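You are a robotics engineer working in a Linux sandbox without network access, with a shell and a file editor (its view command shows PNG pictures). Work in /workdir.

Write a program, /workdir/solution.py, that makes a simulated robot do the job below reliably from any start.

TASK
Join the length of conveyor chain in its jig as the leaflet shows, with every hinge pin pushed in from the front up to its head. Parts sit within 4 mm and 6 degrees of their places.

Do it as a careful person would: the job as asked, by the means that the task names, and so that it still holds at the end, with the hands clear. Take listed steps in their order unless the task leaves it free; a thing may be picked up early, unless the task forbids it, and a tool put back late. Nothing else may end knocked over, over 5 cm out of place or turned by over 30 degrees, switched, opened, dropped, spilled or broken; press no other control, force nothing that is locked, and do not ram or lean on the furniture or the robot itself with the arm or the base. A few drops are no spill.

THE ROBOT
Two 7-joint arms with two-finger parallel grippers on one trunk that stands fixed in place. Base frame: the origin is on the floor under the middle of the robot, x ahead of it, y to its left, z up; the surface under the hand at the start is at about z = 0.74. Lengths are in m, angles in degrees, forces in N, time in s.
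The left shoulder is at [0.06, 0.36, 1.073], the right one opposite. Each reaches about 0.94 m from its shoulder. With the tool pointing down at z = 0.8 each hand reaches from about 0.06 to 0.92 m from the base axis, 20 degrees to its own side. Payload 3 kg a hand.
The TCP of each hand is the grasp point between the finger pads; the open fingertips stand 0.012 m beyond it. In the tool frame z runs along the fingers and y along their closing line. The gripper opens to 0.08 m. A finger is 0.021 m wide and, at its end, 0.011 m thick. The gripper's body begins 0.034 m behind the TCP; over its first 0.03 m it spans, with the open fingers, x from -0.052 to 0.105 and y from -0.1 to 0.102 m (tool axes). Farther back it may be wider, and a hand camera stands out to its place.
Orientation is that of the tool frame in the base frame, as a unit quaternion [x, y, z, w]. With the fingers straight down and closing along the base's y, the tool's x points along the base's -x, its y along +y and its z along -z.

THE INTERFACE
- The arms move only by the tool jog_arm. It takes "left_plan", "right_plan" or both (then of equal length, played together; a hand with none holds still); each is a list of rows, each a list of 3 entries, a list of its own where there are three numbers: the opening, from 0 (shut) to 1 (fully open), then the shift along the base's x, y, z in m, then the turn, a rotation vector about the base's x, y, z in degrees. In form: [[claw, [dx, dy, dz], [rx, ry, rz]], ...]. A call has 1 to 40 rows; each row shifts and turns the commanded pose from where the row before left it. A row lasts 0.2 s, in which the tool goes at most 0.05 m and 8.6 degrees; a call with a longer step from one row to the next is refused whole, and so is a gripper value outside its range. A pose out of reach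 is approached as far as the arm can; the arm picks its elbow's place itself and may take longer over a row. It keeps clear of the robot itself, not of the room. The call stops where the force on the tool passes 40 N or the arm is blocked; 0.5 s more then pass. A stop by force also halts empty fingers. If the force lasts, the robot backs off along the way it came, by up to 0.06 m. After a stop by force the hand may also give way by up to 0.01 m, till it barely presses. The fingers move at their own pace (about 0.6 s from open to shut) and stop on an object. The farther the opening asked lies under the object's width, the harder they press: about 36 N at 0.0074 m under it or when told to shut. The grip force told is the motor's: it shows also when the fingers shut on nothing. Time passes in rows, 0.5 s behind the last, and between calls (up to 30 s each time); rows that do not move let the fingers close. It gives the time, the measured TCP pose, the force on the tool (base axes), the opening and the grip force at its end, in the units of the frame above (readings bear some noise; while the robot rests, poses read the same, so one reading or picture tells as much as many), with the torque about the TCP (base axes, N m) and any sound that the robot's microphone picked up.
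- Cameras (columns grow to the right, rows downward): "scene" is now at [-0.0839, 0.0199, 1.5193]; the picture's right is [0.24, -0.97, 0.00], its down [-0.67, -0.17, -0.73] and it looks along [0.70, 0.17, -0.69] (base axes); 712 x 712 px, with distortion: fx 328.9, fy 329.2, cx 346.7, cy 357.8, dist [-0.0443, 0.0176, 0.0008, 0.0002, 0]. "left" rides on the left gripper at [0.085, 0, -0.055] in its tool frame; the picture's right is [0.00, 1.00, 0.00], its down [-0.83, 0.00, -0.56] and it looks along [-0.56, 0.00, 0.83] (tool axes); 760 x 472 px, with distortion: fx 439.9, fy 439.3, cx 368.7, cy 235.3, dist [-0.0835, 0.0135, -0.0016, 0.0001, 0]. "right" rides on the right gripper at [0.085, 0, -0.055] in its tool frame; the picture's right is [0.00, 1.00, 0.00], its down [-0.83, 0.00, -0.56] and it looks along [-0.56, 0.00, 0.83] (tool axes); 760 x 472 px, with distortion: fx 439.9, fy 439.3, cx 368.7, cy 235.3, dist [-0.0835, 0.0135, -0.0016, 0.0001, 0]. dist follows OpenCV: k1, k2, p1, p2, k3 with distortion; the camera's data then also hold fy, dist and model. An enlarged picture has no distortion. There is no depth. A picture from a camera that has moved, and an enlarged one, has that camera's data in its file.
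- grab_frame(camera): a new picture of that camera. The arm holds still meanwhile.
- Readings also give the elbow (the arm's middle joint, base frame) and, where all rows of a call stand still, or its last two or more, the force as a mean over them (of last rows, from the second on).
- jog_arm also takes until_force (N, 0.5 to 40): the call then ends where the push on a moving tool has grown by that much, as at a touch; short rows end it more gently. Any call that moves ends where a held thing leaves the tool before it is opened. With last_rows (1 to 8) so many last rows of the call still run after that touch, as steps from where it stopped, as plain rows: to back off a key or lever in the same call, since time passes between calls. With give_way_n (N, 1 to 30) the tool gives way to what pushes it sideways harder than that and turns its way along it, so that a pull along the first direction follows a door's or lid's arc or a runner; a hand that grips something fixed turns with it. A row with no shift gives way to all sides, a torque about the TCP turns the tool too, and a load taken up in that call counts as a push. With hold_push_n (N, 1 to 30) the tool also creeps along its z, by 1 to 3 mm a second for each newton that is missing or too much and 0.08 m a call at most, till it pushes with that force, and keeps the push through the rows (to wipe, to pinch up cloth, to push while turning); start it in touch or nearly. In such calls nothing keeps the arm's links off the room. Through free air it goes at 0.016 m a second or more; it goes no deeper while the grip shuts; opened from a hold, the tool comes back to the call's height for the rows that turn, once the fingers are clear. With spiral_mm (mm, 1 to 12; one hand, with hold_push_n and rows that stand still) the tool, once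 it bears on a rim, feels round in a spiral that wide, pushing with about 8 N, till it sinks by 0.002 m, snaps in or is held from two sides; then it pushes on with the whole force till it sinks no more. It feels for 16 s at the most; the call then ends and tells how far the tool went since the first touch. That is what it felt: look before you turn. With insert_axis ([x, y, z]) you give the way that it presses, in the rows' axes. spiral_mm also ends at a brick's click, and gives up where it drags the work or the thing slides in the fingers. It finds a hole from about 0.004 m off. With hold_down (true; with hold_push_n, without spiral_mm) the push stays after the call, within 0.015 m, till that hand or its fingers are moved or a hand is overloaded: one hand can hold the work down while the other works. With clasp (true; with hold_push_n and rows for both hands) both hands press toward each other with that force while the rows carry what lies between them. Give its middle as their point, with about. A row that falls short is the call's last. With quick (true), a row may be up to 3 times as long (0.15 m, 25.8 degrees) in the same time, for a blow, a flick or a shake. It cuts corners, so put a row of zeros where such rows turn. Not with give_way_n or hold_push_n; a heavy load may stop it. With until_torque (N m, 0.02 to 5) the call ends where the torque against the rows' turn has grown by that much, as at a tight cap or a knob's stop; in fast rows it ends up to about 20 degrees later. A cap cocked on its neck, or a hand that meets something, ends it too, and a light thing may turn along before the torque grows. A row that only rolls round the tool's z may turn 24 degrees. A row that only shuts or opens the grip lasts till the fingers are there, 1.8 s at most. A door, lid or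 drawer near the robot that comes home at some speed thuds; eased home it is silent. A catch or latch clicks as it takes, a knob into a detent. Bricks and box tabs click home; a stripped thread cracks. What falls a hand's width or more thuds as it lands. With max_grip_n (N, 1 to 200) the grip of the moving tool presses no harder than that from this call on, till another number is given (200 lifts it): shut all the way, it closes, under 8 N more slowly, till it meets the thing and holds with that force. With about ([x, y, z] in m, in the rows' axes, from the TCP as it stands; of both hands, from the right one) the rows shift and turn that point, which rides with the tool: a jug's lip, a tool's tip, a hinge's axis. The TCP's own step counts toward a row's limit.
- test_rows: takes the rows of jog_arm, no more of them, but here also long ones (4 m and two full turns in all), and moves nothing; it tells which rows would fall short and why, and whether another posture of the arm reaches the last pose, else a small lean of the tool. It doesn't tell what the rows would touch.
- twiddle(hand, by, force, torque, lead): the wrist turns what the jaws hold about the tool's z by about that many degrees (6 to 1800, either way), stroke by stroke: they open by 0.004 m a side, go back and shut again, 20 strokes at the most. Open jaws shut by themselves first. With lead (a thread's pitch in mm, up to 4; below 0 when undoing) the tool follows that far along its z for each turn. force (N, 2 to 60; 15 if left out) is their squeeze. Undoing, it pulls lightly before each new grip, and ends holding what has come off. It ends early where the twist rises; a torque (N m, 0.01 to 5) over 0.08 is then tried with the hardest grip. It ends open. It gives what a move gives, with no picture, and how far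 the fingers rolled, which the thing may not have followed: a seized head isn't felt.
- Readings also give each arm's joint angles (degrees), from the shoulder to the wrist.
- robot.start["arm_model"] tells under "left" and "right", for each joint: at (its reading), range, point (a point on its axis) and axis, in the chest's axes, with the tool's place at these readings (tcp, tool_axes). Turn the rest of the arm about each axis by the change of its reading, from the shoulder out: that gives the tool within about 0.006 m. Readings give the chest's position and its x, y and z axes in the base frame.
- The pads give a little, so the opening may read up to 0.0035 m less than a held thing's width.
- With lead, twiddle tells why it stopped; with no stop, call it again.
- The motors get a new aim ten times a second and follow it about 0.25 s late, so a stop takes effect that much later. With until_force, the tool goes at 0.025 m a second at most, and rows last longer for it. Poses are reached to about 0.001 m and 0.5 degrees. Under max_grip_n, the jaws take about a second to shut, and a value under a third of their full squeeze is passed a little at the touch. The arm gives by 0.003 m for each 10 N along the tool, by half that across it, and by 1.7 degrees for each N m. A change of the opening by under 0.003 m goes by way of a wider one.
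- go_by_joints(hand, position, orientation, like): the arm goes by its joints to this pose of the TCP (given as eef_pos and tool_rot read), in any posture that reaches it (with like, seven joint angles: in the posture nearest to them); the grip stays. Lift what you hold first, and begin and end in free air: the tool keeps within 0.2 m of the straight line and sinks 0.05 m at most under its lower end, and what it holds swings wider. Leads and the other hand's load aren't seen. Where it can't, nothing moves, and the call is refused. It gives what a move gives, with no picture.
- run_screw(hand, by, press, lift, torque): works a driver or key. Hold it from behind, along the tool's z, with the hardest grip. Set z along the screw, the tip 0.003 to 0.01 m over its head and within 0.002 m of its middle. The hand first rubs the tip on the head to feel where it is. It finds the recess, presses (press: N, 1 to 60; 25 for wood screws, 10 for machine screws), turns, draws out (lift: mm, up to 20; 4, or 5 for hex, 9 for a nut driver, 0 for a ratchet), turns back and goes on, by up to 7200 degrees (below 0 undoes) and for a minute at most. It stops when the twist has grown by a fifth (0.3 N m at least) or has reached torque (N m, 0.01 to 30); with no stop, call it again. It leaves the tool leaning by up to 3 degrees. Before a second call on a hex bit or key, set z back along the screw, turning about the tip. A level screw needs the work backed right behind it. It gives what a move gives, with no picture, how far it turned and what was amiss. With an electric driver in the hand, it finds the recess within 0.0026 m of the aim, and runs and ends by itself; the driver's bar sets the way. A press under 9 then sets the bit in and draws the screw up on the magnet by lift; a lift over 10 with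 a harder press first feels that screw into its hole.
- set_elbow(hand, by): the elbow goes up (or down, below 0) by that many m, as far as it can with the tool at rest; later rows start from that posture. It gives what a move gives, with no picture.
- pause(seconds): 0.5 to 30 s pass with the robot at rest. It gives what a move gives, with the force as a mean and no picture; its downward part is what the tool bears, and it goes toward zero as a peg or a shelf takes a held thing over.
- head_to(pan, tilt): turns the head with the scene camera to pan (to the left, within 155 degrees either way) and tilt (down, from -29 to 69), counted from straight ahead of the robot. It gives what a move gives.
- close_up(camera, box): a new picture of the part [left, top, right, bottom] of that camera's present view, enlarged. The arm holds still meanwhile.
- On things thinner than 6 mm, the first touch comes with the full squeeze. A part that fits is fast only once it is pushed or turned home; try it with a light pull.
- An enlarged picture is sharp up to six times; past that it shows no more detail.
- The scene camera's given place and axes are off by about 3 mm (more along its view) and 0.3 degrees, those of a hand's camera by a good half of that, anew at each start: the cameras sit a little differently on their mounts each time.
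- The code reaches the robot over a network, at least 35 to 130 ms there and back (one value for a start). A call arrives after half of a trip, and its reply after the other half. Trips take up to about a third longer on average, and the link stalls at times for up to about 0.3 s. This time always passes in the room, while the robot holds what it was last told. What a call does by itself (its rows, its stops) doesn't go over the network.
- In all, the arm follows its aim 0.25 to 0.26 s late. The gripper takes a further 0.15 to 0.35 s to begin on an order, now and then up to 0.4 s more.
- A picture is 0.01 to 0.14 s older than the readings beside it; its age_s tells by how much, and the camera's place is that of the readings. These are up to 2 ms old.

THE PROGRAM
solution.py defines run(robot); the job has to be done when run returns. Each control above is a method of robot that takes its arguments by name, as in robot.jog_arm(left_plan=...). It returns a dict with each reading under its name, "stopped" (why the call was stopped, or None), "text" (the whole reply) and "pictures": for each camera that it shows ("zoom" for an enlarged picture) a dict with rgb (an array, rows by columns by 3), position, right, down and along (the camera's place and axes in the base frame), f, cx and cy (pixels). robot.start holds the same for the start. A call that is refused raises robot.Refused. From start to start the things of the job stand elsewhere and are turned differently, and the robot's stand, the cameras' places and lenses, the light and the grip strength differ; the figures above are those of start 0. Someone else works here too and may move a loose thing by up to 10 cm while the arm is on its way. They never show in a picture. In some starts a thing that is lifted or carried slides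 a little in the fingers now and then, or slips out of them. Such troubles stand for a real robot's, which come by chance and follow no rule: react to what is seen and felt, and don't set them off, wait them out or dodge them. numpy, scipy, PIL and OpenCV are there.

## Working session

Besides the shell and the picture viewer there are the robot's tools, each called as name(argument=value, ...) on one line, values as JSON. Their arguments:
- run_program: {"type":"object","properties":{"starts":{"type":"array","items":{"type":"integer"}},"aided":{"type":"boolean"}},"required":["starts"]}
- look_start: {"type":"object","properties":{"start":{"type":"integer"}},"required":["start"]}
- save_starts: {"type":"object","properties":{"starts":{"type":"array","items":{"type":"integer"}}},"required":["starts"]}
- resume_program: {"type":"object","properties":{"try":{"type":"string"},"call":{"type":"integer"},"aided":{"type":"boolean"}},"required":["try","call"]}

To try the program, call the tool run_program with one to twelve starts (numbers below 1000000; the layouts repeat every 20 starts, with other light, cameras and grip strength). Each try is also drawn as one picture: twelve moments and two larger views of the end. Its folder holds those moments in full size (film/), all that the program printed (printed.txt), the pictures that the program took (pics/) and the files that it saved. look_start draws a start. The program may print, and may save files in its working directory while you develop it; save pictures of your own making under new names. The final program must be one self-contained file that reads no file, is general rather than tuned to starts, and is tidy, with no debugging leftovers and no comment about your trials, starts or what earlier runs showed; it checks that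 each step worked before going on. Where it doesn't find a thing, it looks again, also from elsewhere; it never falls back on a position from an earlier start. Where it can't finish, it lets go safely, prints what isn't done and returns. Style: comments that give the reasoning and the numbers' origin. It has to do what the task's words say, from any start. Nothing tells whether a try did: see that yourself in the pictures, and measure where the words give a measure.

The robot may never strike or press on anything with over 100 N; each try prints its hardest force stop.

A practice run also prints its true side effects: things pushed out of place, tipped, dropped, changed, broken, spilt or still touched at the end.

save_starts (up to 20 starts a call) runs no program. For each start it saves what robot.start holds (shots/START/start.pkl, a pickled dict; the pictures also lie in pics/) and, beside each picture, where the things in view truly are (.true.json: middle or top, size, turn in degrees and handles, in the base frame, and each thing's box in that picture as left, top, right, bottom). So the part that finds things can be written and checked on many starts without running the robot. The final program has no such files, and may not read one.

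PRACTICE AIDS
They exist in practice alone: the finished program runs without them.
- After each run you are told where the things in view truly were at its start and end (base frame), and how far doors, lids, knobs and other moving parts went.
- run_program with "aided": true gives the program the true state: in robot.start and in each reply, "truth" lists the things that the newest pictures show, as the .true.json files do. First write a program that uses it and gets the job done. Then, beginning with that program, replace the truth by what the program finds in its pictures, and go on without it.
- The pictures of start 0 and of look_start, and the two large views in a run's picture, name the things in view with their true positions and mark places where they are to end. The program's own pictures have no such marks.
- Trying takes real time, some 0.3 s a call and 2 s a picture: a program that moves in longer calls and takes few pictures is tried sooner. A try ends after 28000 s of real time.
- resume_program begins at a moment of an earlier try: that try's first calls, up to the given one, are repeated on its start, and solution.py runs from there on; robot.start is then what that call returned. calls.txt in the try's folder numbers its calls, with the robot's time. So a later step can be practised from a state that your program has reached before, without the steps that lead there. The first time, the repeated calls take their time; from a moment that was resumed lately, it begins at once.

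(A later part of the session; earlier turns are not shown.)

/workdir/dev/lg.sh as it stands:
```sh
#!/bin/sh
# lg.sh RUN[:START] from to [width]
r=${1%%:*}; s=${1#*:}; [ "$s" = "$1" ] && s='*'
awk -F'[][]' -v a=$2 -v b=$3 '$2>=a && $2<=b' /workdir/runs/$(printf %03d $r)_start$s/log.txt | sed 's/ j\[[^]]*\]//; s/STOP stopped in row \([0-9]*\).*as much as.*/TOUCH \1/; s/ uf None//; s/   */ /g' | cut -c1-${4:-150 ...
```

run_program(starts=[72,60,63,64,66,68])

```text
start 72: the program ran to its end; ended at 1035 s after 476 calls; force stops 0; side effects: none; picture: runs/020_start72/film.png
truly, at the start (base frame, m): plain link middle [0.485, -0.341, 0.748], turned -6.0 degrees; flight link middle [0.789, -0.342, 0.762], turned 115.0 degrees; plain link middle [0.711, -0.196, 0.748], turned -147.0 degrees; plain link middle [0.79, -0.074, 0.748], turned 101.0 degrees; plain link middle [0.914, -0.307, 0.748], turned 132.0 degrees; flight link middle [0.612, -0.23, 0.762], turned 0.0 degrees; plain link middle [0.701, -0.419, 0.748], turned -163.0 degrees; plain link middle [0.62, -0.498, 0.748], turned 29.0 degrees; hinge pin middle [0.489, -0.645, 0.763], turned -135.0 degrees; hinge pin middle [0.468, -0.667, 0.763], turned -135.0 degrees; hinge pin middle [0.447, -0.687, 0.763], turned -135.0 degrees; hinge pin middle [0.425, -0.709, 0.763], turned -135.0 degrees; hinge pin middle [0.405, -0.729, 0.763], turned -135.0 degrees; hinge pin middle [0.383, -0.751, 0.763], turned -135.0 degrees; hinge pin middle [0.362, -0.772, 0.763], turned -135.0 degrees
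truly, at the end (base frame, m): plain link middle [0.62, -0.349, 0.778], turned -135.0 degrees; flight link middle [0.592, -0.377, 0.792], turned -135.0 degrees; plain link middle [0.564, -0.405, 0.778], turned -135.0 degrees; plain link middle [0.536, -0.433, 0.778], turned -135.0 degrees; plain link middle [0.422, -0.547, 0.778], turned -135.0 degrees; flight link middle [0.479, -0.491, 0.792], turned -135.0 degrees; plain link middle [0.451, -0.519, 0.778], turned -135.0 degrees; plain link middle [0.507, -0.462, 0.778], turned -135.0 degrees; hinge pin middle [0.602, -0.359, 0.777], turned -135.0 degrees; hinge pin middle [0.574, -0.387, 0.777], turned -135.0 degrees; hinge pin middle [0.546, -0.416, 0.777], turned -135.0 degrees; hinge pin middle [0.518, -0.444, 0.777], turned -135.0 degrees
[289] link 7: the right arm stopped: stopped in row 40 (right hand): the held thing left the tool; the commanded pose is now the measured one
links 8 pins 7 t 1029 {'recover': 2, 'survey': 3, 'add_link': 9, 'lay_link': 9, 'add_pin': 7, 'thread_pin': 7, 'press_pin': 9, 'seat_pin': 14, 'set_right': 3, 'put_down': 4, 'search': 1}
The chain is joined and every pin is home.

start 60: the program ran to its end; ended at 894 s after 434 calls; force stops 0; side effects: none; picture: runs/020_start60/film.png
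truly, at the start (base frame, m): plain link middle [0.584, 0.455, 0.748], turned -110.0 degrees; flight link middle [0.479, 0.495, 0.762], turned 163.0 degrees; plain link middle [0.694, 0.4, 0.748], turned 125.0 degrees; plain link middle [0.544, 0.202, 0.748], turned 11.0 degrees; plain link middle [0.522, 0.306, 0.748], turned -142.0 degrees; flight link middle [0.699, 0.508, 0.762], turned -56.0 degrees; plain link middle [0.54, 0.094, 0.748], turned 64.0 degrees; plain link middle [0.74, 0.179, 0.748], turned 95.0 degrees; hinge pin middle [0.752, -0.01, 0.763], turned -90.0 degrees; hinge pin middle [0.752, -0.04, 0.763], turned -90.0 degrees; hinge pin middle [0.752, -0.069, 0.763], turned -90.0 degrees; hinge pin middle [0.752, -0.1, 0.763], turned -90.0 degrees; hinge pin middle [0.752, -0.129, 0.763], turned -90.0 degrees; hinge pin middle [0.752, -0.16, 0.763], turned -90.0 degrees; hinge pin middle [0.752, -0.189, 0.763], turned -90.0 degrees
truly, at the end (base frame, m): plain link middle [0.635, 0.172, 0.778], turned -90.0 degrees; flight link middle [0.635, 0.092, 0.792], turned -90.0 degrees; plain link middle [0.635, 0.011, 0.778], turned -90.0 degrees; plain link middle [0.635, 0.212, 0.778], turned -90.0 degrees; plain link middle [0.635, 0.052, 0.778], turned -91.0 degrees; flight link middle [0.635, 0.251, 0.792], turned -91.0 degrees; plain link middle [0.635, 0.291, 0.778], turned -91.0 degrees; plain link middle [0.635, 0.132, 0.778], turned -90.0 degrees; hinge pin middle [0.63, 0.271, 0.777], turned -91.0 degrees; hinge pin middle [0.63, 0.232, 0.777], turned -90.0 degrees; hinge pin middle [0.63, 0.192, 0.777], turned -90.0 degrees; hinge pin middle [0.63, 0.152, 0.777], turned -90.0 degrees
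[275] link 7: the right arm stopped: out of reach
links 8 pins 7 t 883 {'recover': 2, 'survey': 2, 'add_link': 9, 'lay_link': 8, 'add_pin': 7, 'thread_pin': 7, 'press_pin': 11, 'seat_pin': 14, 'put_down': 4, 'set_right': 1}
The chain is joined and every pin is home.

start 63: the program ran to its end; ended at 1003 s after 487 calls; force stops 0; side effects: none; picture: runs/020_start63/film.png
truly, at the start (base frame, m): plain link middle [0.783, 0.416, 0.748], turned -104.0 degrees; flight link middle [0.736, 0.017, 0.762], turned -8.0 degrees; plain link middle [0.467, 0.108, 0.748], turned 122.0 degrees; plain link middle [0.594, 0.341, 0.748], turned 46.0 degrees; plain link middle [0.682, 0.153, 0.748], turned 0.0 degrees; flight link middle [0.478, 0.411, 0.762], turned 112.0 degrees; plain link middle [0.465, -0.162, 0.748], turned 106.0 degrees; plain link middle [0.785, 0.111, 0.748], turned 18.0 degrees; hinge pin middle [0.702, -0.161, 0.763], turned -90.0 degrees; hinge pin middle [0.702, -0.191, 0.763], turned -90.0 degrees; hinge pin middle [0.702, -0.219, 0.763], turned -90.0 degrees; hinge pin middle [0.702, -0.251, 0.763], turned -90.0 degrees; hinge pin middle [0.702, -0.279, 0.763], turned -90.0 degrees; hinge pin middle [0.702, -0.311, 0.763], turned -90.0 degrees; hinge pin middle [0.702, -0.339, 0.763], turned -90.0 degrees
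truly, at the end (base frame, m): plain link middle [0.585, -0.02, 0.778], turned -90.0 degrees; flight link middle [0.585, 0.102, 0.792], turned -90.0 degrees; plain link middle [0.585, -0.139, 0.778], turned -90.0 degrees; plain link middle [0.585, 0.021, 0.778], turned -90.0 degrees; plain link middle [0.585, 0.062, 0.778], turned -90.0 degrees; flight link middle [0.585, -0.06, 0.792], turned -90.0 degrees; plain link middle [0.585, 0.141, 0.778], turned -90.0 degrees; plain link middle [0.585, -0.099, 0.778], turned -90.0 degrees; hinge pin middle [0.58, 0.122, 0.777], turned -90.0 degrees; hinge pin middle [0.58, 0.082, 0.777], turned -90.0 degrees; hinge pin middle [0.58, 0.041, 0.777], turned -90.0 degrees; hinge pin middle [0.58, 0.0, 0.777], turned -90.0 degrees
links 8 pins 7 t 994 {'recover': 1, 'survey': 1, 'add_link': 8, 'lay_link': 8, 'add_pin': 7, 'thread_pin': 7, 'press_pin': 10, 'seat_pin': 14, 'set_right': 4, 'put_down': 1}
The chain is joined and every pin is home.

start 64: the program ran to its end; ended at 847 s after 400 calls; force stops 0; side effects: none; picture: runs/020_start64/film.png
truly, at the start (base frame, m): plain link middle [0.47, 0.188, 0.748], turned -121.0 degrees; flight link middle [0.688, 0.04, 0.762], turned 173.0 degrees; plain link middle [0.663, 0.35, 0.748], turned -150.0 degrees; plain link middle [0.694, 0.228, 0.748], turned -100.0 degrees; plain link middle [0.484, 0.049, 0.748], turned -156.0 degrees; flight link middle [0.544, 0.277, 0.762], turned 109.0 degrees; plain link middle [0.478, -0.041, 0.748], turned 166.0 degrees; plain link middle [0.686, -0.084, 0.748], turned -99.0 degrees; hinge pin middle [0.702, -0.21, 0.763], turned -90.0 degrees; hinge pin middle [0.702, -0.24, 0.763], turned -90.0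 degrees; hinge pin middle [0.702, -0.269, 0.763], turned -90.0 degrees; hinge pin middle [0.702, -0.3, 0.763], turned -90.0 degrees; hinge pin middle [0.702, -0.329, 0.763], turned -90.0 degrees; hinge pin middle [0.702, -0.36, 0.763], turned -90.0 degrees; hinge pin middle [0.702, -0.389, 0.763], turned -90.0 degrees
truly, at the end (base frame, m): plain link middle [0.586, -0.07, 0.778], turned -90.0 degrees; flight link middle [0.585, 0.051, 0.792], turned -90.0 degrees; plain link middle [0.586, -0.03, 0.778], turned -90.0 degrees; plain link middle [0.586, -0.19, 0.778], turned -90.0 degrees; plain link middle [0.586, -0.15, 0.778], turned -90.0 degrees; flight link middle [0.586, -0.11, 0.792], turned -90.0 degrees; plain link middle [0.585, 0.091, 0.778], turned -90.0 degrees; plain link middle [0.585, 0.01, 0.778], turned -90.0 degrees; hinge pin middle [0.58, 0.071, 0.777], turned -90.0 degrees; hinge pin middle [0.58, 0.031, 0.777], turned -90.0 degrees; hinge pin middle [0.58, -0.01, 0.777], turned -90.0 degrees; hinge pin middle [0.58, -0.05, 0.777], turned -90.0 degrees
[96] link 4: a part is no longer where it was
links 8 pins 7 t 837 {'recover': 2, 'survey': 2, 'add_link': 9, 'lay_link': 8, 'add_pin': 7, 'thread_pin': 7, 'press_pin': 12, 'seat_pin': 14, 'put_down': 1}
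The chain is joined and every pin is home.

start 66: the program ran to its end; ended at 1180 s after 519 calls; force stops 0; side effects: none; picture: runs/020_start66/film.png
truly, at the start (base frame, m): plain link middle [0.429, 0.083, 0.748], turned -85.0 degrees; flight link middle [0.445, -0.094, 0.762], turned -141.0 degrees; plain link middle [0.688, 0.227, 0.748], turned 109.0 degrees; plain link middle [0.779, 0.189, 0.748], turned 164.0 degrees; plain link middle [0.578, 0.459, 0.748], turned -160.0 degrees; flight link middle [0.568, 0.378, 0.762], turned -4.0 degrees; plain link middle [0.675, 0.032, 0.748], turned 133.0 degrees; plain link middle [0.448, 0.264, 0.748], turned -170.0 degrees; hinge pin middle [0.652, -0.21, 0.763], turned -90.0 degrees; hinge pin middle [0.652, -0.24, 0.763], turned -90.0 degrees; hinge pin middle [0.652, -0.269, 0.763], turned -90.0 degrees; hinge pin middle [0.652, -0.3, 0.763], turned -90.0 degrees; hinge pin middle [0.652, -0.329, 0.763], turned -90.0 degrees; hinge pin middle [0.652, -0.36, 0.763], turned -90.0 degrees; hinge pin middle [0.652, -0.389, 0.763], turned -90.0 degrees; chain leaflet middle [0.883, -0.118, 0.873], turned -79.0 degrees
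truly, at the end (base frame, m): plain link middle [0.535, 0.092, 0.778], turned -90.0 degrees; flight link middle [0.534, 0.051, 0.792], turned -90.0 degrees; plain link middle [0.535, -0.07, 0.778], turned -90.0 degrees; plain link middle [0.536, -0.189, 0.778], turned -90.0 degrees; plain link middle [0.534, -0.029, 0.778], turned -90.0 degrees; flight link middle [0.535, -0.11, 0.792], turned -90.0 degrees; plain link middle [0.536, -0.15, 0.778], turned -90.0 degrees; plain link middle [0.535, 0.01, 0.778], turned -90.0 degrees; hinge pin middle [0.529, 0.071, 0.777], turned -90.0 degrees; hinge pin middle [0.529, 0.031, 0.777], turned -90.0 degrees; hinge pin middle [0.529, -0.01, 0.777], turned -90.0 degrees; hinge pin middle [0.529, -0.05, 0.777], turned -90.0 degrees
[37] link 2: a part is no longer where it was
[354] link 8: the part cannot be made out
[372] link 8: the part cannot be made out
[390] link 8: the part cannot be made out
links 8 pins 7 t 1170 {'recover': 5, 'survey': 5, 'add_link': 12, 'lay_link': 8, 'add_pin': 7, 'thread_pin': 7, 'press_pin': 8, 'seat_pin': 14, 'put_down': 3, 'set_right': 3}
The chain is joined and every pin is home.

start 68: the program ran to its end; ended at 708 s after 350 calls; force stops 0; side effects: none; picture: runs/020_start68/film.png
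truly, at the start (base frame, m): plain link middle [0.554, 0.427, 0.748], turned 94.0 degrees; flight link middle [0.738, 0.308, 0.762], turned 135.0 degrees; plain link middle [0.379, 0.488, 0.748], turned 94.0 degrees; plain link middle [0.363, 0.267, 0.748], turned 72.0 degrees; plain link middle [0.573, 0.309, 0.748], turned 94.0 degrees; flight link middle [0.466, 0.391, 0.762], turned 83.0 degrees; plain link middle [0.665, 0.09, 0.748], turned 173.0 degrees; plain link middle [0.398, 0.0, 0.748], turned -82.0 degrees; hinge pin middle [0.602, -0.11, 0.763], turned -90.0 degrees; hinge pin middle [0.602, -0.14, 0.763], turned -90.0 degrees; hinge pin middle [0.602, -0.169, 0.763], turned -90.0 degrees; hinge pin middle [0.602, -0.2, 0.763], turned -90.0 degrees; hinge pin middle [0.602, -0.229, 0.763], turned -90.0 degrees; hinge pin middle [0.602, -0.26, 0.763], turned -90.0 degrees; hinge pin middle [0.602, -0.289, 0.763], turned -90.0 degrees; chain leaflet middle [0.849, 0.0, 0.873], turned -89.0 degrees
truly, at the end (base frame, m): plain link middle [0.485, 0.112, 0.778], turned -90.0 degrees; flight link middle [0.485, -0.008, 0.792], turned -90.0 degrees; plain link middle [0.485, -0.089, 0.778], turned -90.0 degrees; plain link middle [0.485, -0.049, 0.778], turned -90.0 degrees; plain link middle [0.485, 0.032, 0.778], turned -90.0 degrees; flight link middle [0.485, 0.152, 0.792], turned -90.0 degrees; plain link middle [0.485, 0.072, 0.778], turned -90.0 degrees; plain link middle [0.485, 0.191, 0.778], turned -90.0 degrees; hinge pin middle [0.48, 0.172, 0.777], turned -90.0 degrees; hinge pin middle [0.48, 0.132, 0.777], turned -90.0 degrees; hinge pin middle [0.48, 0.092, 0.777], turned -90.0 degrees; hinge pin middle [0.48, 0.052, 0.777], turned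 -90.0 degrees
links 8 pins 7 t 702 {'recover': 1, 'survey': 1, 'add_link': 8, 'lay_link': 8, 'add_pin': 7, 'thread_pin': 7, 'press_pin': 7, 'seat_pin': 14, 'put_down': 1}
The chain is joined and every pin is home.
```

```bash
cd /workdir && dev/lg.sh 20:66 340 356 220; echo ......; dev/lg.sh 20:66 390 410 200 | grep -v "rows"
```

```text
[340] t698 l rows 5 d[ 0.1 80. -0. ] -> [467. 31.6 851.3] F[-0.3 -0.8 -0.1] w67.7 
[341] see_jig fit yellow match 0.85 off [-0.8 0.06 0. -0. -0. 0.01]
[341] see_link fit blue match 0.75 off [0.11 0.03 0.14 0.3 0.41 0.08]
[341] link 1 at [-0.01 -1.29 0.78 -0.11] 
[341] see_link fit white match 0.85 off [-0.08 -0.03 0.1 0.01 -0.16 -0.02]
[341] link 2 at [ 1.12 -1.21 0.73 -0.19] 
[341] see_link fit white match 0.70 off [ 0.38 -0.04 0.07 -0.03 -0.23 -0.11]
[341] see_link best_fit white match 0.74 off [ 0.19 0.1 -0.42 0.14 0.18 0.12]
[341] link 3 at [ 0.81 -1.33 0.46 -0.03] 
[341] gaps {0: 0.0, 1: 0.4, 2: 1.1, 3: -0.3, 4: -0.7, 5: -0.7, 6: 0.2}
[342] t701 l rows 5 d[ 0.1 80. -0. ] -> [467.3 111.1 851.4] F[ 0.6 0. -0.9] w67.7 
[343] see_jig fit yellow match 0.86 off [ 0.38 -0.46 0. 0. -0. -0. ]
[343] see_link fit white match 0.81 off [-0.08 0.13 -0.2 0.02 -0.14 -0.09]
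[343] link 0 at [-0.57 -0.66 0.47 -0.16] 
[343] see_link fit blue match 0.85 off [-0.21 0.01 -0.29 0.18 -0.05 -0.19]
[343] link 1 at [-0.23 -1.28 0.49 -0.3 ] 
[343] gaps {0: 0.0, 1: 0.3, 2: 1.1, 3: -0.3, 4: -0.7, 5: -0.7, 6: 0.2}
[343] ADD_LINK 7
[343] plan [779. 188. 748.] left cost 13.0 open 68 risk 1.8 reach 135 [739. 194.]
[344] t705 l rows 13 d[306.4 78. -11.6] -> [773.8 189.2 839.7] F[ 0.6 0.5 -0.3] w67.7 
[345] noted [('w', 779, 188, 749, 164, 0.8)]
[345] plan [779. 188. 749.] left cost 13.0 open 68 risk 0.4 reach 134 [739. 194.]
[346] t716 l rows 40 d[-94.3 -17.9 -0.1] -> [681.9 168.6 841. ] F[ 0.9 0.9 -0.4] w67.7 
[347] t717 l rows 5 d[95. 18.3 -0. ] -> [775.3 188.3 841. ] F[ 0.1 0. -0.1] w67.7 
[348] noted [('w', 777, 189, 748, 164, 0.73)]
[348] plan [777. 189. 748.] left cost 13.0 open 68 risk 0.3 reach 136 [739. 194.]
[349] t727 l rows 40 d[-64.5 -11.5 0. ] -> [710.3 175.4 838.5] F[0.6 0.9 0.3] w67.7 
[350] t728 l rows 4 d[62.7 12.1 -0. ] -> [773.2 188.4 838.9] F[ 0.8 -0.8 0. ] w67.7 
[351] noted [('w', 779, 188, 749, 164, 0.76)]
[351] plan [779. 188. 749.] left cost 13.0 open 68 risk 0.5 reach 134 [739. 194.]
[352] t738 l rows 40 d[-61.5 -12.9 -0. ] -> [711.3 176.9 841.3] F[0.3 0.3 0.4] w67.7 
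[353] t739 l rows 4 d[63.4 12.2 -0. ] -> [774.5 191. 840.7] F[-0.7 0.6 -0.8] w67.7 
[354] noted [('w', 778, 189, 748, 164, 0.68)]
[354] plan [778. 189. 748.] left cost 13.0 open 68 risk 0.9 reach 136 [739. 194.]
[354] TROUBLE in add_link the part cannot be made out
[354] RECOVER
[355] t748 l rows 37 d[-307.4 -318.4 11.7] -> [ 469. -130.1 852.4] F[ 0.2 -0.5 0. ] w67.7 
[356] see_jig fit yellow match 0.93 off [-0.15 0.21 0. -0. -0. 0.02]
[356] see_link fit blue match 0.69 off [0.46 0.13 0.15 0.21 0.02 0.16]
[356] see_link best_fit blue match 0.69 off [-0. 0.03 0.04 0.1 0.06 0.05]
[356] link 5 at [-0.67 -0.23 1.04 0.04] 
[356] see_link fit white match 0.86 off [ 0.13 0.01 0.12 -0.02 -0.04 -0.06]
[356] link 6 at [-0.76 -0.42 0.78 -0.02] 
[356] gaps {0: 0.0, 1: 0.3, 2: 1.1, 3: -0.3, 4: -0.7, 5: -0.7, 6: -0.1}
[356] SURVEY
......
[390] noted [('w', 777, 189, 748, 164, 0.73)]
[390] plan [777. 189. 748.] left cost 13.0 open 68 risk 0.6 reach 136 [739. 194.]
[390] TROUBLE in add_link the part cannot be made out
[390] RECOVER
[392] see_jig fit yellow match 0.91 off [ 0.26 -0.4 0. -0. -0. 0.1 ]
[392] see_link fit blue match 0.68 off [-0.18 0. -0.07 0.14 -0.29 -0.1 ]
[392] see_link best_fit blue match 0.71 off [ 0.06 0.03 -0.01 0.07 -0.17 0.02]
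[392] link 5 at [-0.77 -0.37 1.51 -0.19] 
[392] see_link fit white match 0.85 off [-0.05 0.01 -0.03 -0.06 -0.06 -0.01]
[392] link 6 at [-0.89 -0.49 0.93 0.04] 
[392] gaps {0: 0.0, 1: 0.3, 2: 1.1, 3: -0.3, 4: -0.7, 5: -0.7, 6: -0.1}
[392] SURVEY
[394] t888 l SWING -> [ 284.2 714.9 1072.9] like [-58, 10, 0, 115, 0, 60, 0] 
[395] noted [('w', 777, 188, 749, 164, 0.67)]
[396] noted [('r', 650, -389, 763, -90, 0.89), ('r', 651, -329, 763, -90, 0.89)]
[396] ADD_LINK 7
[396] plan [777. 188. 749.] left cost 13.0 open 68 risk 0.0 reach 136 [739. 194.]
[397] t897 l SWING -> [ 584.2 233.3 1072.2] like [14, 10, 0, 115, 0, 60, -182] 
[399] noted [('w', 779, 188, 749, 164, 0.78)]
[399] plan [779. 188. 749.] left cost 13.0 open 68 risk 0.6 reach 134 [739. 194.]
[402] noted [('w', 777, 189, 748, 164, 0.73)]
[402] plan [777. 189. 748.] left cost 13.0 open 68 risk 0.6 reach 136 [739. 194.]
[405] noted [('w', 779, 188, 749, 164, 0.81)]
[405] plan [779. 188. 749.] left cost 13.0 open 68 risk 1.1 reach 133 [739. 194.]
[410] PUT_DOWN
```

```bash
cd /workdir && dev/lg.sh 20:60 266 290 200; grep -n "j\[" runs/020_start60/log.txt | awk -F'[][]' '$2>=272 && $2<=277' | sed 's/.* j\[/j[/' 
```

```text
[266] t541 r rows 2 d[-0. -0.8 0. ] uf 8 -> [635.5 91.7 789.9] F[-3.9 -1.1 3.4] w55.0 
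[267] t542 r rows 2 d[-0. -0.8 0. ] uf 8 -> [635.5 91.6 789.9] F[-4.1 1.6 1.7] w55.0 
[268] t544 r rows 1 d[0. 0. 0.] -> [635.6 91.6 790. ] F[ 0.1 0.6 -1. ] w68.3 
[269] t548 r rows 21 d[-67. 21.9 62.6] -> [568.9 113. 851.2] F[-0.6 -0.1 -0.1] w68.3 
[270] see_jig fit yellow match 0.94 off [-0.27 -0.24 0. -0. -0. 0.13]
[270] see_link fit white match 0.49 off [-1.81 0.05 0.17 -0.03 0.16 -0.19]
[270] see_link best_fit white match 0.80 off [-2.83 0.08 -0.27 0.12 0.13 0.05]
[270] link 4 at [-0.53 -0.6 0.45 0.09] 
[270] see_link fit blue match 0.35 off [-0.59 0.03 0.3 0.01 0.4 0.24]
[270] see_link best_fit blue match 0.70 off [-4.5 0.05 -0.15 0.02 0.27 0.1 ]
[270] link 5 at [-1.03 -0.17 0.62 0.15] 
[270] gaps {0: 0.0, 1: -0.4, 2: 0.9, 3: 0.4, 4: -0.2, 5: -0.5}
[271] t553 r rows 5 d[ 0. 80. 0.] -> [570.1 193.4 849.9] F[ 0.5 0.1 -0.7] w68.3 
[272] see_jig fit yellow match 0.99 off [-0. -0.2 0. 0. -0. -0.03]
[272] see_link fit white match 0.78 off [-1.78 -0.69 0.01 -0. 0.21 0.01]
[272] link 2 at [ 0.4 -0.88 0.42 0.02] 
[272] see_link fit white match 0.43 off [-0.76 -0.34 0.06 0.01 -0.03 0.05]
[272] see_link best_fit white match 0.87 off [-1.77 0.03 -0.1 0.02 -0.01 0.18]
[272] link 3 at [-0.14 -1.12 0.34 -0. ] 
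[272] see_link fit white match 0.67 off [-0.29 0. 0.01 -0.07 -0.12 -0.05]
[272] see_link best_fit white match 0.69 off [-0.03 -0.02 0.05 -0.07 -0.14 -0.03]
[272] link 4 at [-0.85 -0.62 0.51 0.02] 
[272] gaps {0: 0.0, 1: -0.4, 2: 0.9, 3: -0.5, 4: -0.7, 5: -0.5}
[273] t558 r rows 5 d[ 0. 80. 0.] -> [569.1 272.1 851.1] F[ 0.6 -0.4 -0.1] w68.3 
[274] see_jig fit yellow match 0.81 off [ 0.03 0.02 0. 0. -0. 0.03]
[274] see_link fit white match 0.87 off [-0.07 0.02 0.13 -0.01 0.12 -0.06]
[274] link 0 at [ 1.28 -0.09 0.48 -0.06] 
[274] see_link fit blue match 0.70 off [ 0.09 -0.32 0.38 0.02 0.45 0.13]
[274] see_link best_fit blue match 0.71 off [ 0.05 -0.02 -0.19 -0.05 -0.03 0.02]
[274] link 1 at [ 1.23 -0.41 0.67 0.16] 
[274] see_link fit white match 0.73 off [-0.18 0.02 0.11 -0.06 -0.24 -0.12]
[274] see_link best_fit white match 0.73 off [-0.01 -0.02 0.05 -0.07 -0.17 -0.03]
[274] link 2 at [ 0.2 -0.87 0.58 -0.13] 
[274] gaps {0: 0.0, 1: -0.1, 2: -1.0, 3: -0.5, 4: -0.7, 5: -0.5}
[274] ADD_LINK 6
[274] plan [521. 307. 749.] right cost 12.0 open 68 risk 0.0 reach 44 [514. 269.]
[275] t563 r rows 27 d[-49.9 34.5 -12.3] -> [555.6 279. 847.7] F[-0.4 -0.1 0.6] w68.3 
[275] TROUBLE in add_link the right arm stopped: out of reach
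[275] RECOVER
[275] SURVEY
[276] t566 r rows 10 d[-164.6 -212.3 225.2] -> [ 390.9 66.9 1073.8] F[-0.3 -0.7 0.5] w68.3 
[277] t569 r SWING -> [ 377.5 -634.9 1073.3] like [-41, 10, 0, 115, 0, 60, 0] 
[278] noted [('w', 695, 400, 748, 125, 0.77), ('w', 522, 305, 748, -142, 0.7)]
[279] noted [('r', 752, -189, 763, -90, 0.91), ('r', 752, -160, 763, -90, 0.9)]
[279] ADD_LINK 6
[279] plan [522. 305. 748.] left cost 11.0 open 68 risk 0.0 reach 347 [514. 269.]
[280] t577 l SWING -> [ 520.4 303.7 1072.5] like [7, 10, 0, 115, 0, 60, -135] 
[281] t579 l rows 9 d[ 0.4 0.6 -233.4] -> [519.5 302.7 840.2] F[-0.7 -0.4 -0.3] w68.6 
[282] noted [('w', 523, 306, 749, -142, 0.68)]
[282] plan [523. 306. 749.] left cost 11.0 open 68 risk 0.0 reach 345 [514. 269.]
[283] t581 l rows 3 d[0.9 1.1 0. ] -> [521.2 304.2 839.1] F[ 0. 0.3 -0.3] w68.6 
[284] t584 l rows 14 d[ 0. 0. -67.9] uf 4 -> [523.1 305.2 771.1] F[-0.2 0.4 -0.6] w68.6 
[285] t586 l rows 5 d[ 0. 0. -12.] uf 6 -> [522.9 306.1 758.4] F[-0.7 -0.3 0. ] w68.6 
[286] t587 l rows 1 d[-0.7 -0.4 0.4] uf 6 -> [521.8 306.4 758.7] F[ 0.5 0.5 -0.3] w68.6 
[287] t588 l rows 1 d[-0.1 -0.6 0.3] uf 6 -> [522.2 305. 759.7] F[ 0.7 -0.5 0.1] w68.6 
[288] t589 l rows 1 d[0. 0. 0.] -> [521.6 305.1 759.7] F[-0.1 -0.2 -0.1] w54.6 
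[288] PUT_DOWN
[289] t592 l rows 11 d[ -8.8 -36.9 25.6] -> [513.4 268.1 787.1] F[-0.2 -0.1 -0.7] w54.6 
[290] t594 l rows 6 d[ 0. 0. -17.] uf 2 -> [513.3 267.9 769.2] F[ 0.3 -0.2 -0.2] w54.6 
j[41, 59, 21, 68, -64, 49, -89]  
j[51, 79, 23, 27, -45, 79, -80]  
j[18, -1, 40, 120, -23, 63, -77]  
j[-38, -22, -2, 142, -1, 60, 0] like [-41, 10, 0, 115, 0, 60, 0] 
```

View /workdir/runs/020_start66/film.png

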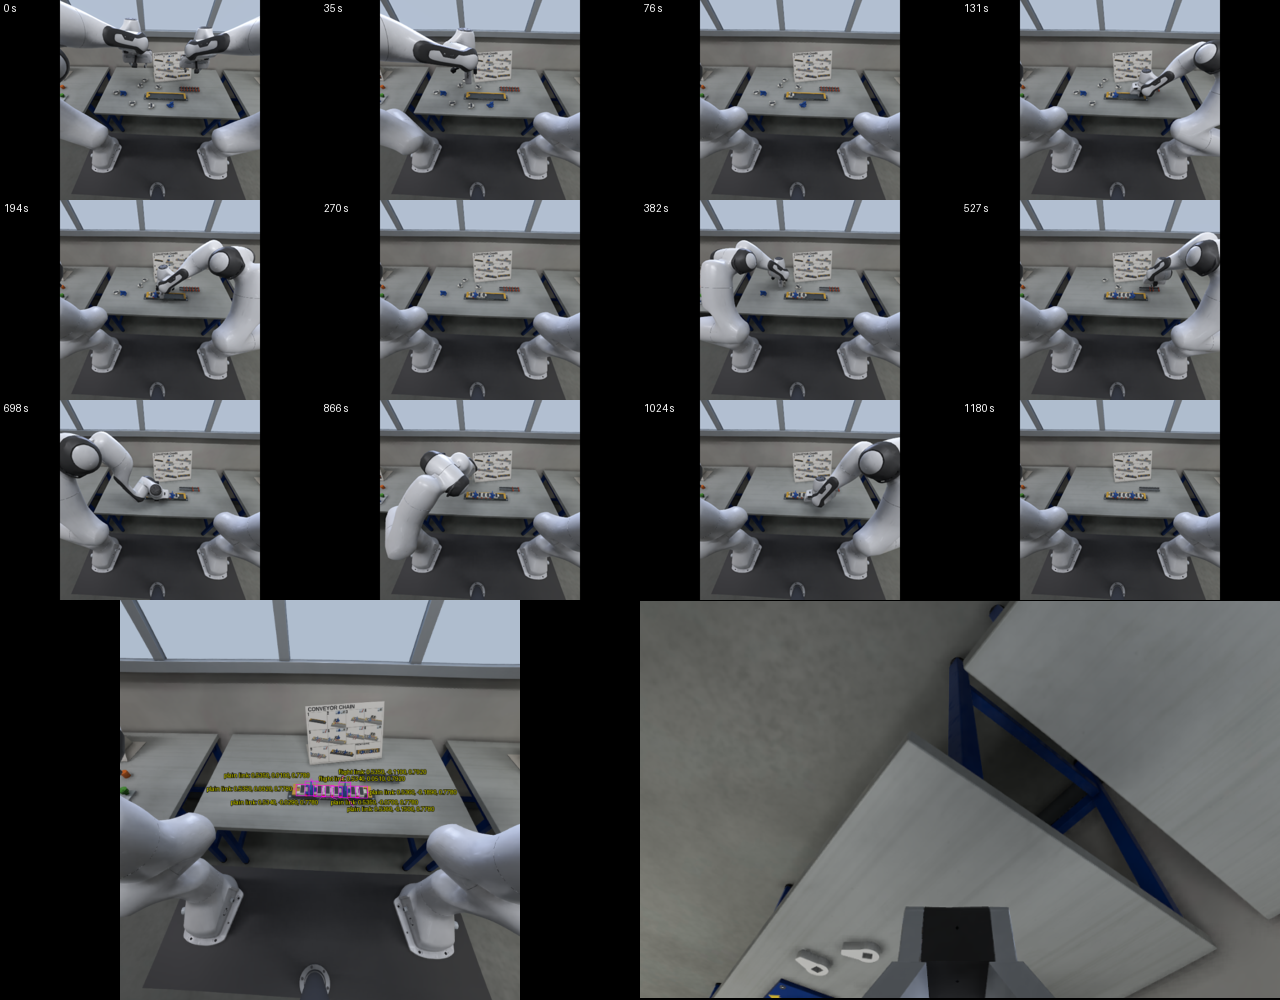

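```bash
cd /workdir && for s in 72 63 66 60; do echo "== $s"; grep -E "SET_RIGHT|ADD_|PRESS_PIN|link [0-9] at| head " runs/020_start$s/log.txt | sed 's/  */ /g' | awk '{a[NR]=$0} END{for(i=1;i<=NR;i++) if(a[i]~/SET_RIGHT/){for(j=i-9;j<=i;j++) if(j>last) print a[j]; last=i; print "--"}}' | cut -c1-60 | paste -sd'|' | sed 's/|--|/\n/g' ; done
```

```text
== 72
[57] link 0 at [-0.54 -0.18 -0.28 -0.32] |[57] link 1 at [ 0.81 -0.09 -0.07 -0.39] |[57] ADD_PIN 1 False|[67] link 0 at [-0.12 -0.2 0.36 -0.5 ] |[67] link 1 at [ 1.16 -0.48 -0.39 -0.4 ] |[73] PRESS_PIN 1 7|[79] link 0 at [ 3. -0.56 0.73 0.11] |[79] link 1 at [ 2.68 -0.11 0.27 0.1 ] |[79] head -0.2|[79] SET_RIGHT
[225] link 5 at [ 1.96 -0.03 -0. -0.03] |[225] ADD_PIN 4 False|[234] link 3 at [ 1.02 -0.04 0.32 -0.39] |[234] link 4 at [ 0.44 0.31 0.32 -0.1 ] |[239] PRESS_PIN 4 7|[245] link 3 at [-0.05 -1.01 0.64 -0.18] |[245] link 4 at [-0.31 -0.71 0.65 -0.15] |[245] link 5 at [ 2.26 -0.16 0.43 0.16] |[245] head -0.33|[245] SET_RIGHT
[368] link 7 at [-2.63 -0.02 0.03 0.28] |[368] ADD_PIN 6 False|[395] link 5 at [-3.31 -0.29 0. 0.38] |[395] link 6 at [-3.77 -0.07 0.4 0.05] |[401] PRESS_PIN 6 7|[407] link 5 at [-3.04 -0.3 0.88 -0.09] |[407] link 6 at [-3.39 -0.2 0.53 0.1 ] |[407] link 7 at [-3.16 -0.2 0.48 0.2 ] |[407] head -0.02|[409] SET_RIGHT|--
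== 63
[182] link 3 at [0.47 0.22 0.47 0.08] |[187] PRESS_PIN 3 7|[193] link 2 at [ 1.04 -0.44 0.95 0.07] |[193] link 3 at [ 1.52 -0.38 0.75 -0.04] |[193] head -0.06|[193] ADD_LINK 4|[207] link 3 at [ 0.8 0.05 0.15 -0.22] |[216] link 3 at [-0.66 -0.79 0.08 0.03] |[216] link 4 at [ 1.62 -0.29 0.22 0.52] |[216] SET_RIGHT
[227] link 3 at [-1.49 -0.88 0.25 0.45] |[227] link 4 at [ 0.81 -1.19 0.32 0.34] |[229] link 1 at [-0.49 -0.12 0.26 0.54] |[229] link 2 at [-0.96 -0.43 0.19 0.38] |[229] link 3 at [-1.72 -0.79 0.18 0.28] |[231] link 0 at [-0.34 -0.36 0.41 0.13] |[231] link 1 at [-1.19 -0.25 0.34 0.04] |[231] SET_RIGHT
[369] link 7 at [-3.68 -0.7 -0.01 0.01] |[369] ADD_PIN 6 False|[379] link 5 at [-3.76 -0.49 -0.02 0.25] |[379] link 6 at [-3.97 -0.42 0.1 -0.06] |[384] PRESS_PIN 6 7|[390] link 5 at [-3.37 -0.39 1.23 -0.29] |[390] link 6 at [-3.56 -0.4 0.6 -0.15] |[390] link 7 at [-3.81 -0.72 0.56 0.23] |[390] head -0.04|[390] SET_RIGHT
[409] link 1 at [-0.76 -0.42 1.36 0.22] |[409] link 2 at [-1.55 -0.78 0.92 -0.06] |[409] ADD_PIN 7 False|[418] link 6 at [-0.03 0.1 0.24 -0.05] |[418] link 7 at [-0.72 -0.11 0.5 -0.19] |[426] PRESS_PIN 7 7|[432] link 6 at [ 2.89 -0.59 0.82 0.25] |[432] link 7 at [ 2.86 -0.58 0.58 -0.41] |[432] head 0.09|[432] SET_RIGHT|--
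== 66
[260] link 5 at [ 1.36 -0.38 -0.32 -0.09] |[272] PRESS_PIN 5 7|[278] link 4 at [ 2.38 -0.82 0.42 0.55] |[278] link 5 at [ 2.32 -0.19 0.81 0.17] |[278] head -0.06|[278] ADD_LINK 6|[300] link 5 at [ 2.53 -0.02 0.07 0.07] |[308] link 5 at [ 2.85 0.07 -0.02 0.09] |[308] link 6 at [ 2.28 0.05 -0.03 -0.12] |[308] SET_RIGHT
[319] link 6 at [ 1.83 -0.35 0.65 -0.1 ] |[321] link 3 at [ 0.27 -1.32 0.63 0.03] |[321] link 4 at [-0.4 -0.76 0.58 -0.06] |[321] link 5 at [-0.96 -0.36 0.66 -0.18] |[323] link 1 at [ 0.11 -1.33 0.9 -0.09] |[323] link 2 at [ 1.2 -1.18 0.63 -0.17] |[323] link 3 at [ 0.69 -1.46 0.92 -0.13] |[325] link 0 at [-0.49 -0.79 0.67 -0.07] |[325] link 1 at [-0.13 -1.32 0.64 -0.19] |[325] SET_RIGHT
[462] link 7 at [ 0.06 -0.21 0.5 0.12] |[462] head 0.04|[462] ADD_PIN 7 False|[470] link 6 at [ 0.72 0.12 0.26 -0.16] |[470] link 7 at [0.16 0.38 0.64 0.05] |[475] PRESS_PIN 7 7|[481] link 6 at [ 2.95 -0.4 0.48 0.8 ] |[481] link 7 at [ 2.89 -0.31 0.57 -0.14] |[481] head 0.02|[481] SET_RIGHT|--
== 60
[241] link 5 at [ 1.84 -0.11 0.1 0.16] |[241] head -0.04|[241] ADD_PIN 5 False|[249] link 4 at [ 2.54 0.14 0.55 -0.18] |[249] link 5 at [ 2.19 -0.48 -0.85 -0.08] |[254] PRESS_PIN 5 7|[260] link 4 at [ 4.11 -0.72 0.54 0.24] |[260] link 5 at [ 4.06 -0.26 0.44 -0.19] |[260] head -0.11|[260] SET_RIGHT|--
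```

```bash
cd /workdir && dev/lg.sh 20:66 469 481 140 | grep -v "see_link"; echo; dev/lg.sh 20:63 417 432 140| grep -v "see_link"; echo; dev/lg.sh 20:60 248 260 140| grep -v "see_link"
```

```text
[469] t1064 r rows 15 d[-118.9 219.8 67.2] -> [ 500.6 -169.4 838.3] F[-0.4 -0.3 0.1] w9.6 
[470] see_held fit red match 0.99 off [-0.17 0.05 -0.39 0.49 -0. 0.4 ]
[470] held [-0.17 -0.09 -0.53 0.5 0.12 0.73]
[470] see_jig fit yellow match 0.90 off [-0.03 -0.07 0. -0. -0. -0.02]
[470] link 6 at [ 0.72 0.12 0.26 -0.16] 
[470] link 7 at [0.16 0.38 0.64 0.05] 
[470] gaps {0: 0.0, 1: 0.3, 2: 1.1, 3: -0.3, 4: -0.7, 5: -0.7, 6: -0.0, 7: -0.6}
[471] t1069 r rows 6 d[-63.3 -0.2 -26.6] -> [ 436.5 -171.2 812.3] F[ 0. 0. -0.4] w9.6 
[472] t1070 r rows 6 d[ 3. 0. -25.] uf 6 -> [ 439.5 -169.6 786.2] F[ 0.1 -0.6 -0.2] w9.6 
[473] t1073 r rows 11 d[10. 0. -0.] uf 2.5 -> [ 449.8 -169.7 786.1] F[-0.2 0.3 -0.6] w9.6 
[474] t1081 r rows 33 d[49.8 0.1 -0. ] uf 6 -> [ 497. -170.4 785.6] F[-1.2 0.3 -0.3] w9.6 TOUCH 33
[475] t1082 r rows 1 d[0. 0. 0.] -> [ 496.8 -170.3 785.6] F[-0.4 0.5 0.1] w16.7 
[475] PRESS_PIN 7 7
[476] t1084 r rows 4 d[-12.7 -0. -0.6] -> [ 483.8 -170.8 784.7] F[0.4 0. 0.6] w16.7 
[477] t1085 r rows 1 d[0. 0. 0.] -> [ 483.8 -170.8 784.7] F[0.3 0.8 0.2] w0.0 
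[478] t1087 r rows 11 d[10.9 0. -0. ] uf 7 -> [ 488. -169.8 785.1] F[-0.6 -0.8 -1.2] w0.0 TOUCH 8
[479] t1088 r rows 3 d[-6. -0. 0.] -> [ 482.8 -169.8 784.8] F[-0.1 1.3 -0.1] w0.0 
[479] SEAT_PIN 7
[480] t1091 r rows 10 d[-14.2 0.2 65.9] -> [ 469. -169.6 852. ] F[ 0.9 -0.2 -0.9] w0.0 
[481] see_jig fit yellow match 0.82 off [ 0.07 0.4 0. -0. -0. -0.03]
[481] link 6 at [ 2.95 -0.4 0.48 0.8 ] 
[481] link 7 at [ 2.89 -0.31 0.57 -0.14] 
[481] gaps {0: 0.0, 1: 0.3, 2: 1.1, 3: -0.3, 4: -0.7, 5: -0.7, 6: -0.0, 7: -0.1}
[481] see_head fit red match 0.91 off [ 0.07 0.42 -0. 0. 0. 0. ]
[481] head 0.02
[481] SET_RIGHT

[417] t847 r rows 15 d[-118.9 220.9 67.1] -> [ 549.7 -117.7 835.3] F[0.3 0.2 0.7] w9.5 
[418] see_held fit red match 0.80 off [ 0.58 0.5 0.06 1.63 0. -0.75]
[418] held [ 0.58 -0.13 0.11 1.53 -0. -0.75]
[418] see_jig fit yellow match 0.92 off [ 0.48 -0.28 0. -0. -0. 0.05]
[418] link 6 at [-0.03 0.1 0.24 -0.05] 
[418] link 7 at [-0.72 -0.11 0.5 -0.19] 
[418] gaps {0: 0.0, 1: -0.6, 2: -0.8, 3: -0.8, 4: -0.1, 5: 0.8, 6: 0.6, 7: -0.7}
[419] t854 r rows 6 d[-63.4 0.5 -27. ] -> [ 486.1 -120.2 807.6] F[ 0.7 -0.3 -0.9] w9.5 
[420] t856 r rows 6 d[ 3. -0. -25.] uf 6 -> [ 488.8 -116.9 785.4] F[-0.1 0.8 -0.5] w9.5 
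[421] t856 r rows 1 d[-0. -0.6 0.4] uf 6 -> [ 488.8 -117. 785.5] F[ 0.6 -0.1 0.5] w9.5 
[422] t857 r rows 1 d[-0. -0.5 0.3] uf 6 -> [ 489.1 -117.9 785.4] F[ 0.9 -0.1 0.2] w9.5 
[423] t858 r rows 1 d[0. 0. 0.4] uf 6 -> [ 489. -117.9 786.6] F[ 1. -0.4 -0.1] w9.5 
[424] t861 r rows 10 d[10. -0. 0.] uf 2.5 -> [ 500. -117.8 786.7] F[-0.2 -0.6 0.4] w9.5 
[425] t868 r rows 33 d[49.8 -0.2 0. ] uf 6 -> [ 547.2 -118.5 786.8] F[-4.9 -0.2 0.8] w9.5 
[426] t870 r rows 1 d[0. 0. 0.] -> [ 546.8 -118.7 786.6] F[-1.2 -1.5 -0.8] w16.5 
[426] PRESS_PIN 7 7
[427] t871 r rows 4 d[-15.6 -0.4 -0.2] -> [ 533.6 -119.3 786.5] F[0.5 0.2 0.7] w16.4 
[428] t873 r rows 1 d[0. 0. 0.] -> [ 533.5 -119.3 786.4] F[ 0.2 -0.4 -0.1] w0.0 
[429] t875 r rows 11 d[10.6 -0. 0. ] uf 7 -> [ 538. -119.4 786.6] F[-1.1 -0.1 -0.4] w0.0 TOUCH 9
[430] t876 r rows 3 d[-6. 0. -0.] -> [ 532.6 -118.9 787.8] F[-0.9 0.2 -0.5] w0.0 
[430] SEAT_PIN 7
[431] t879 r rows 10 d[-14.1 -0.2 66.2] -> [ 517.8 -120.7 851.8] F[-0.2 -0.2 -0.8] w0.0 
[432] see_jig fit yellow match 0.78 off [-0.03 0.89 0. -0. -0. -0.08]
[432] link 6 at [ 2.89 -0.59 0.82 0.25] 
[432] link 7 at [ 2.86 -0.58 0.58 -0.41] 
[432] gaps {0: 0.0, 1: -0.6, 2: -0.8, 3: -0.8, 4: -0.1, 5: 0.8, 6: 0.6, 7: -0.0}
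[432] see_head fit red match 0.95 off [-0.07 0.49 -0. 0. 0. 0. ]
[432] head 0.09
[432] SET_RIGHT

[248] t500 r rows 15 d[-118.7 237.9 66.6] -> [600. 109.1 837.5] F[-0.1 -0.3 -0.6] w9.5 
[249] see_held fit red match 0.96 off [ 0.26 0.77 -0.33 0.86 0. -0.63]
[249] held [ 0.26 0.65 -0.16 0.87 -0.23 -0.48]
[249] see_jig fit yellow match 1.00 off [ 0.07 -0.02 0. 0. -0. -0.05]
[249] link 4 at [ 2.54 0.14 0.55 -0.18] 
[249] link 5 at [ 2.19 -0.48 -0.85 -0.08] 
[249] gaps {0: 0.0, 1: -0.4, 2: 0.9, 3: 0.4, 4: -0.2, 5: -0.3}
[250] t504 r rows 6 d[-64.9 0.1 -26.9] -> [534.5 108.9 810.9] F[-0.2 -0.9 0.4] w9.5 
[251] t506 r rows 6 d[ 3. -0. -25.] uf 6 -> [538. 109.2 785.5] F[-0.3 0. 0. ] w9.5 
[252] t509 r rows 10 d[10. -0. 0.] uf 2.5 -> [548.5 109.4 785.5] F[0.3 0.8 0. ] w9.5 
[253] t516 r rows 33 d[49.8 -0.1 0. ] uf 6 -> [596.3 108.7 785.6] F[-5.4 -1.1 2.4] w9.5 
[254] t518 r rows 1 d[0. 0. 0.] -> [595.8 108.8 785.9] F[-2.2 0.4 0.6] w16.6 
[254] PRESS_PIN 5 7
[255] t519 r rows 4 d[-14.1 -0.1 -0.3] -> [583.9 107.3 784.9] F[-0.3 0.8 0.2] w16.2 
[256] t520 r rows 1 d[0. 0. 0.] -> [583.8 107.3 784.9] F[ 0.6 -0.3 -0.1] w0.0 
[257] t522 r rows 10 d[10. -0. 0.] uf 7 -> [588.1 108.8 785.5] F[-0.6 -1.5 0. ] w0.0 TOUCH 8
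[258] t524 r rows 3 d[-6. 0. -0.] -> [582.4 108.4 785.6] F[-0.5 -0.1 -0.5] w0.0 
[258] SEAT_PIN 5
[259] t526 r rows 10 d[-13.5 2.3 66.7] -> [568.4 110.2 852.2] F[ 1. -0.3 0.2] w0.0 
[260] see_jig fit yellow match 0.95 off [ 0.1 0.37 -0. -0. 0. -0.02]
[260] link 4 at [ 4.11 -0.72 0.54 0.24] 
[260] link 5 at [ 4.06 -0.26 0.44 -0.19] 
[260] gaps {0: 0.0, 1: -0.4, 2: 0.9, 3: 0.4, 4: -0.2, 5: -0.1}
[260] see_head fit red match 0.86 off [-0.11 0.29 -0. 0. 0. -0. ]
[260] head -0.11
[260] SET_RIGHT
```

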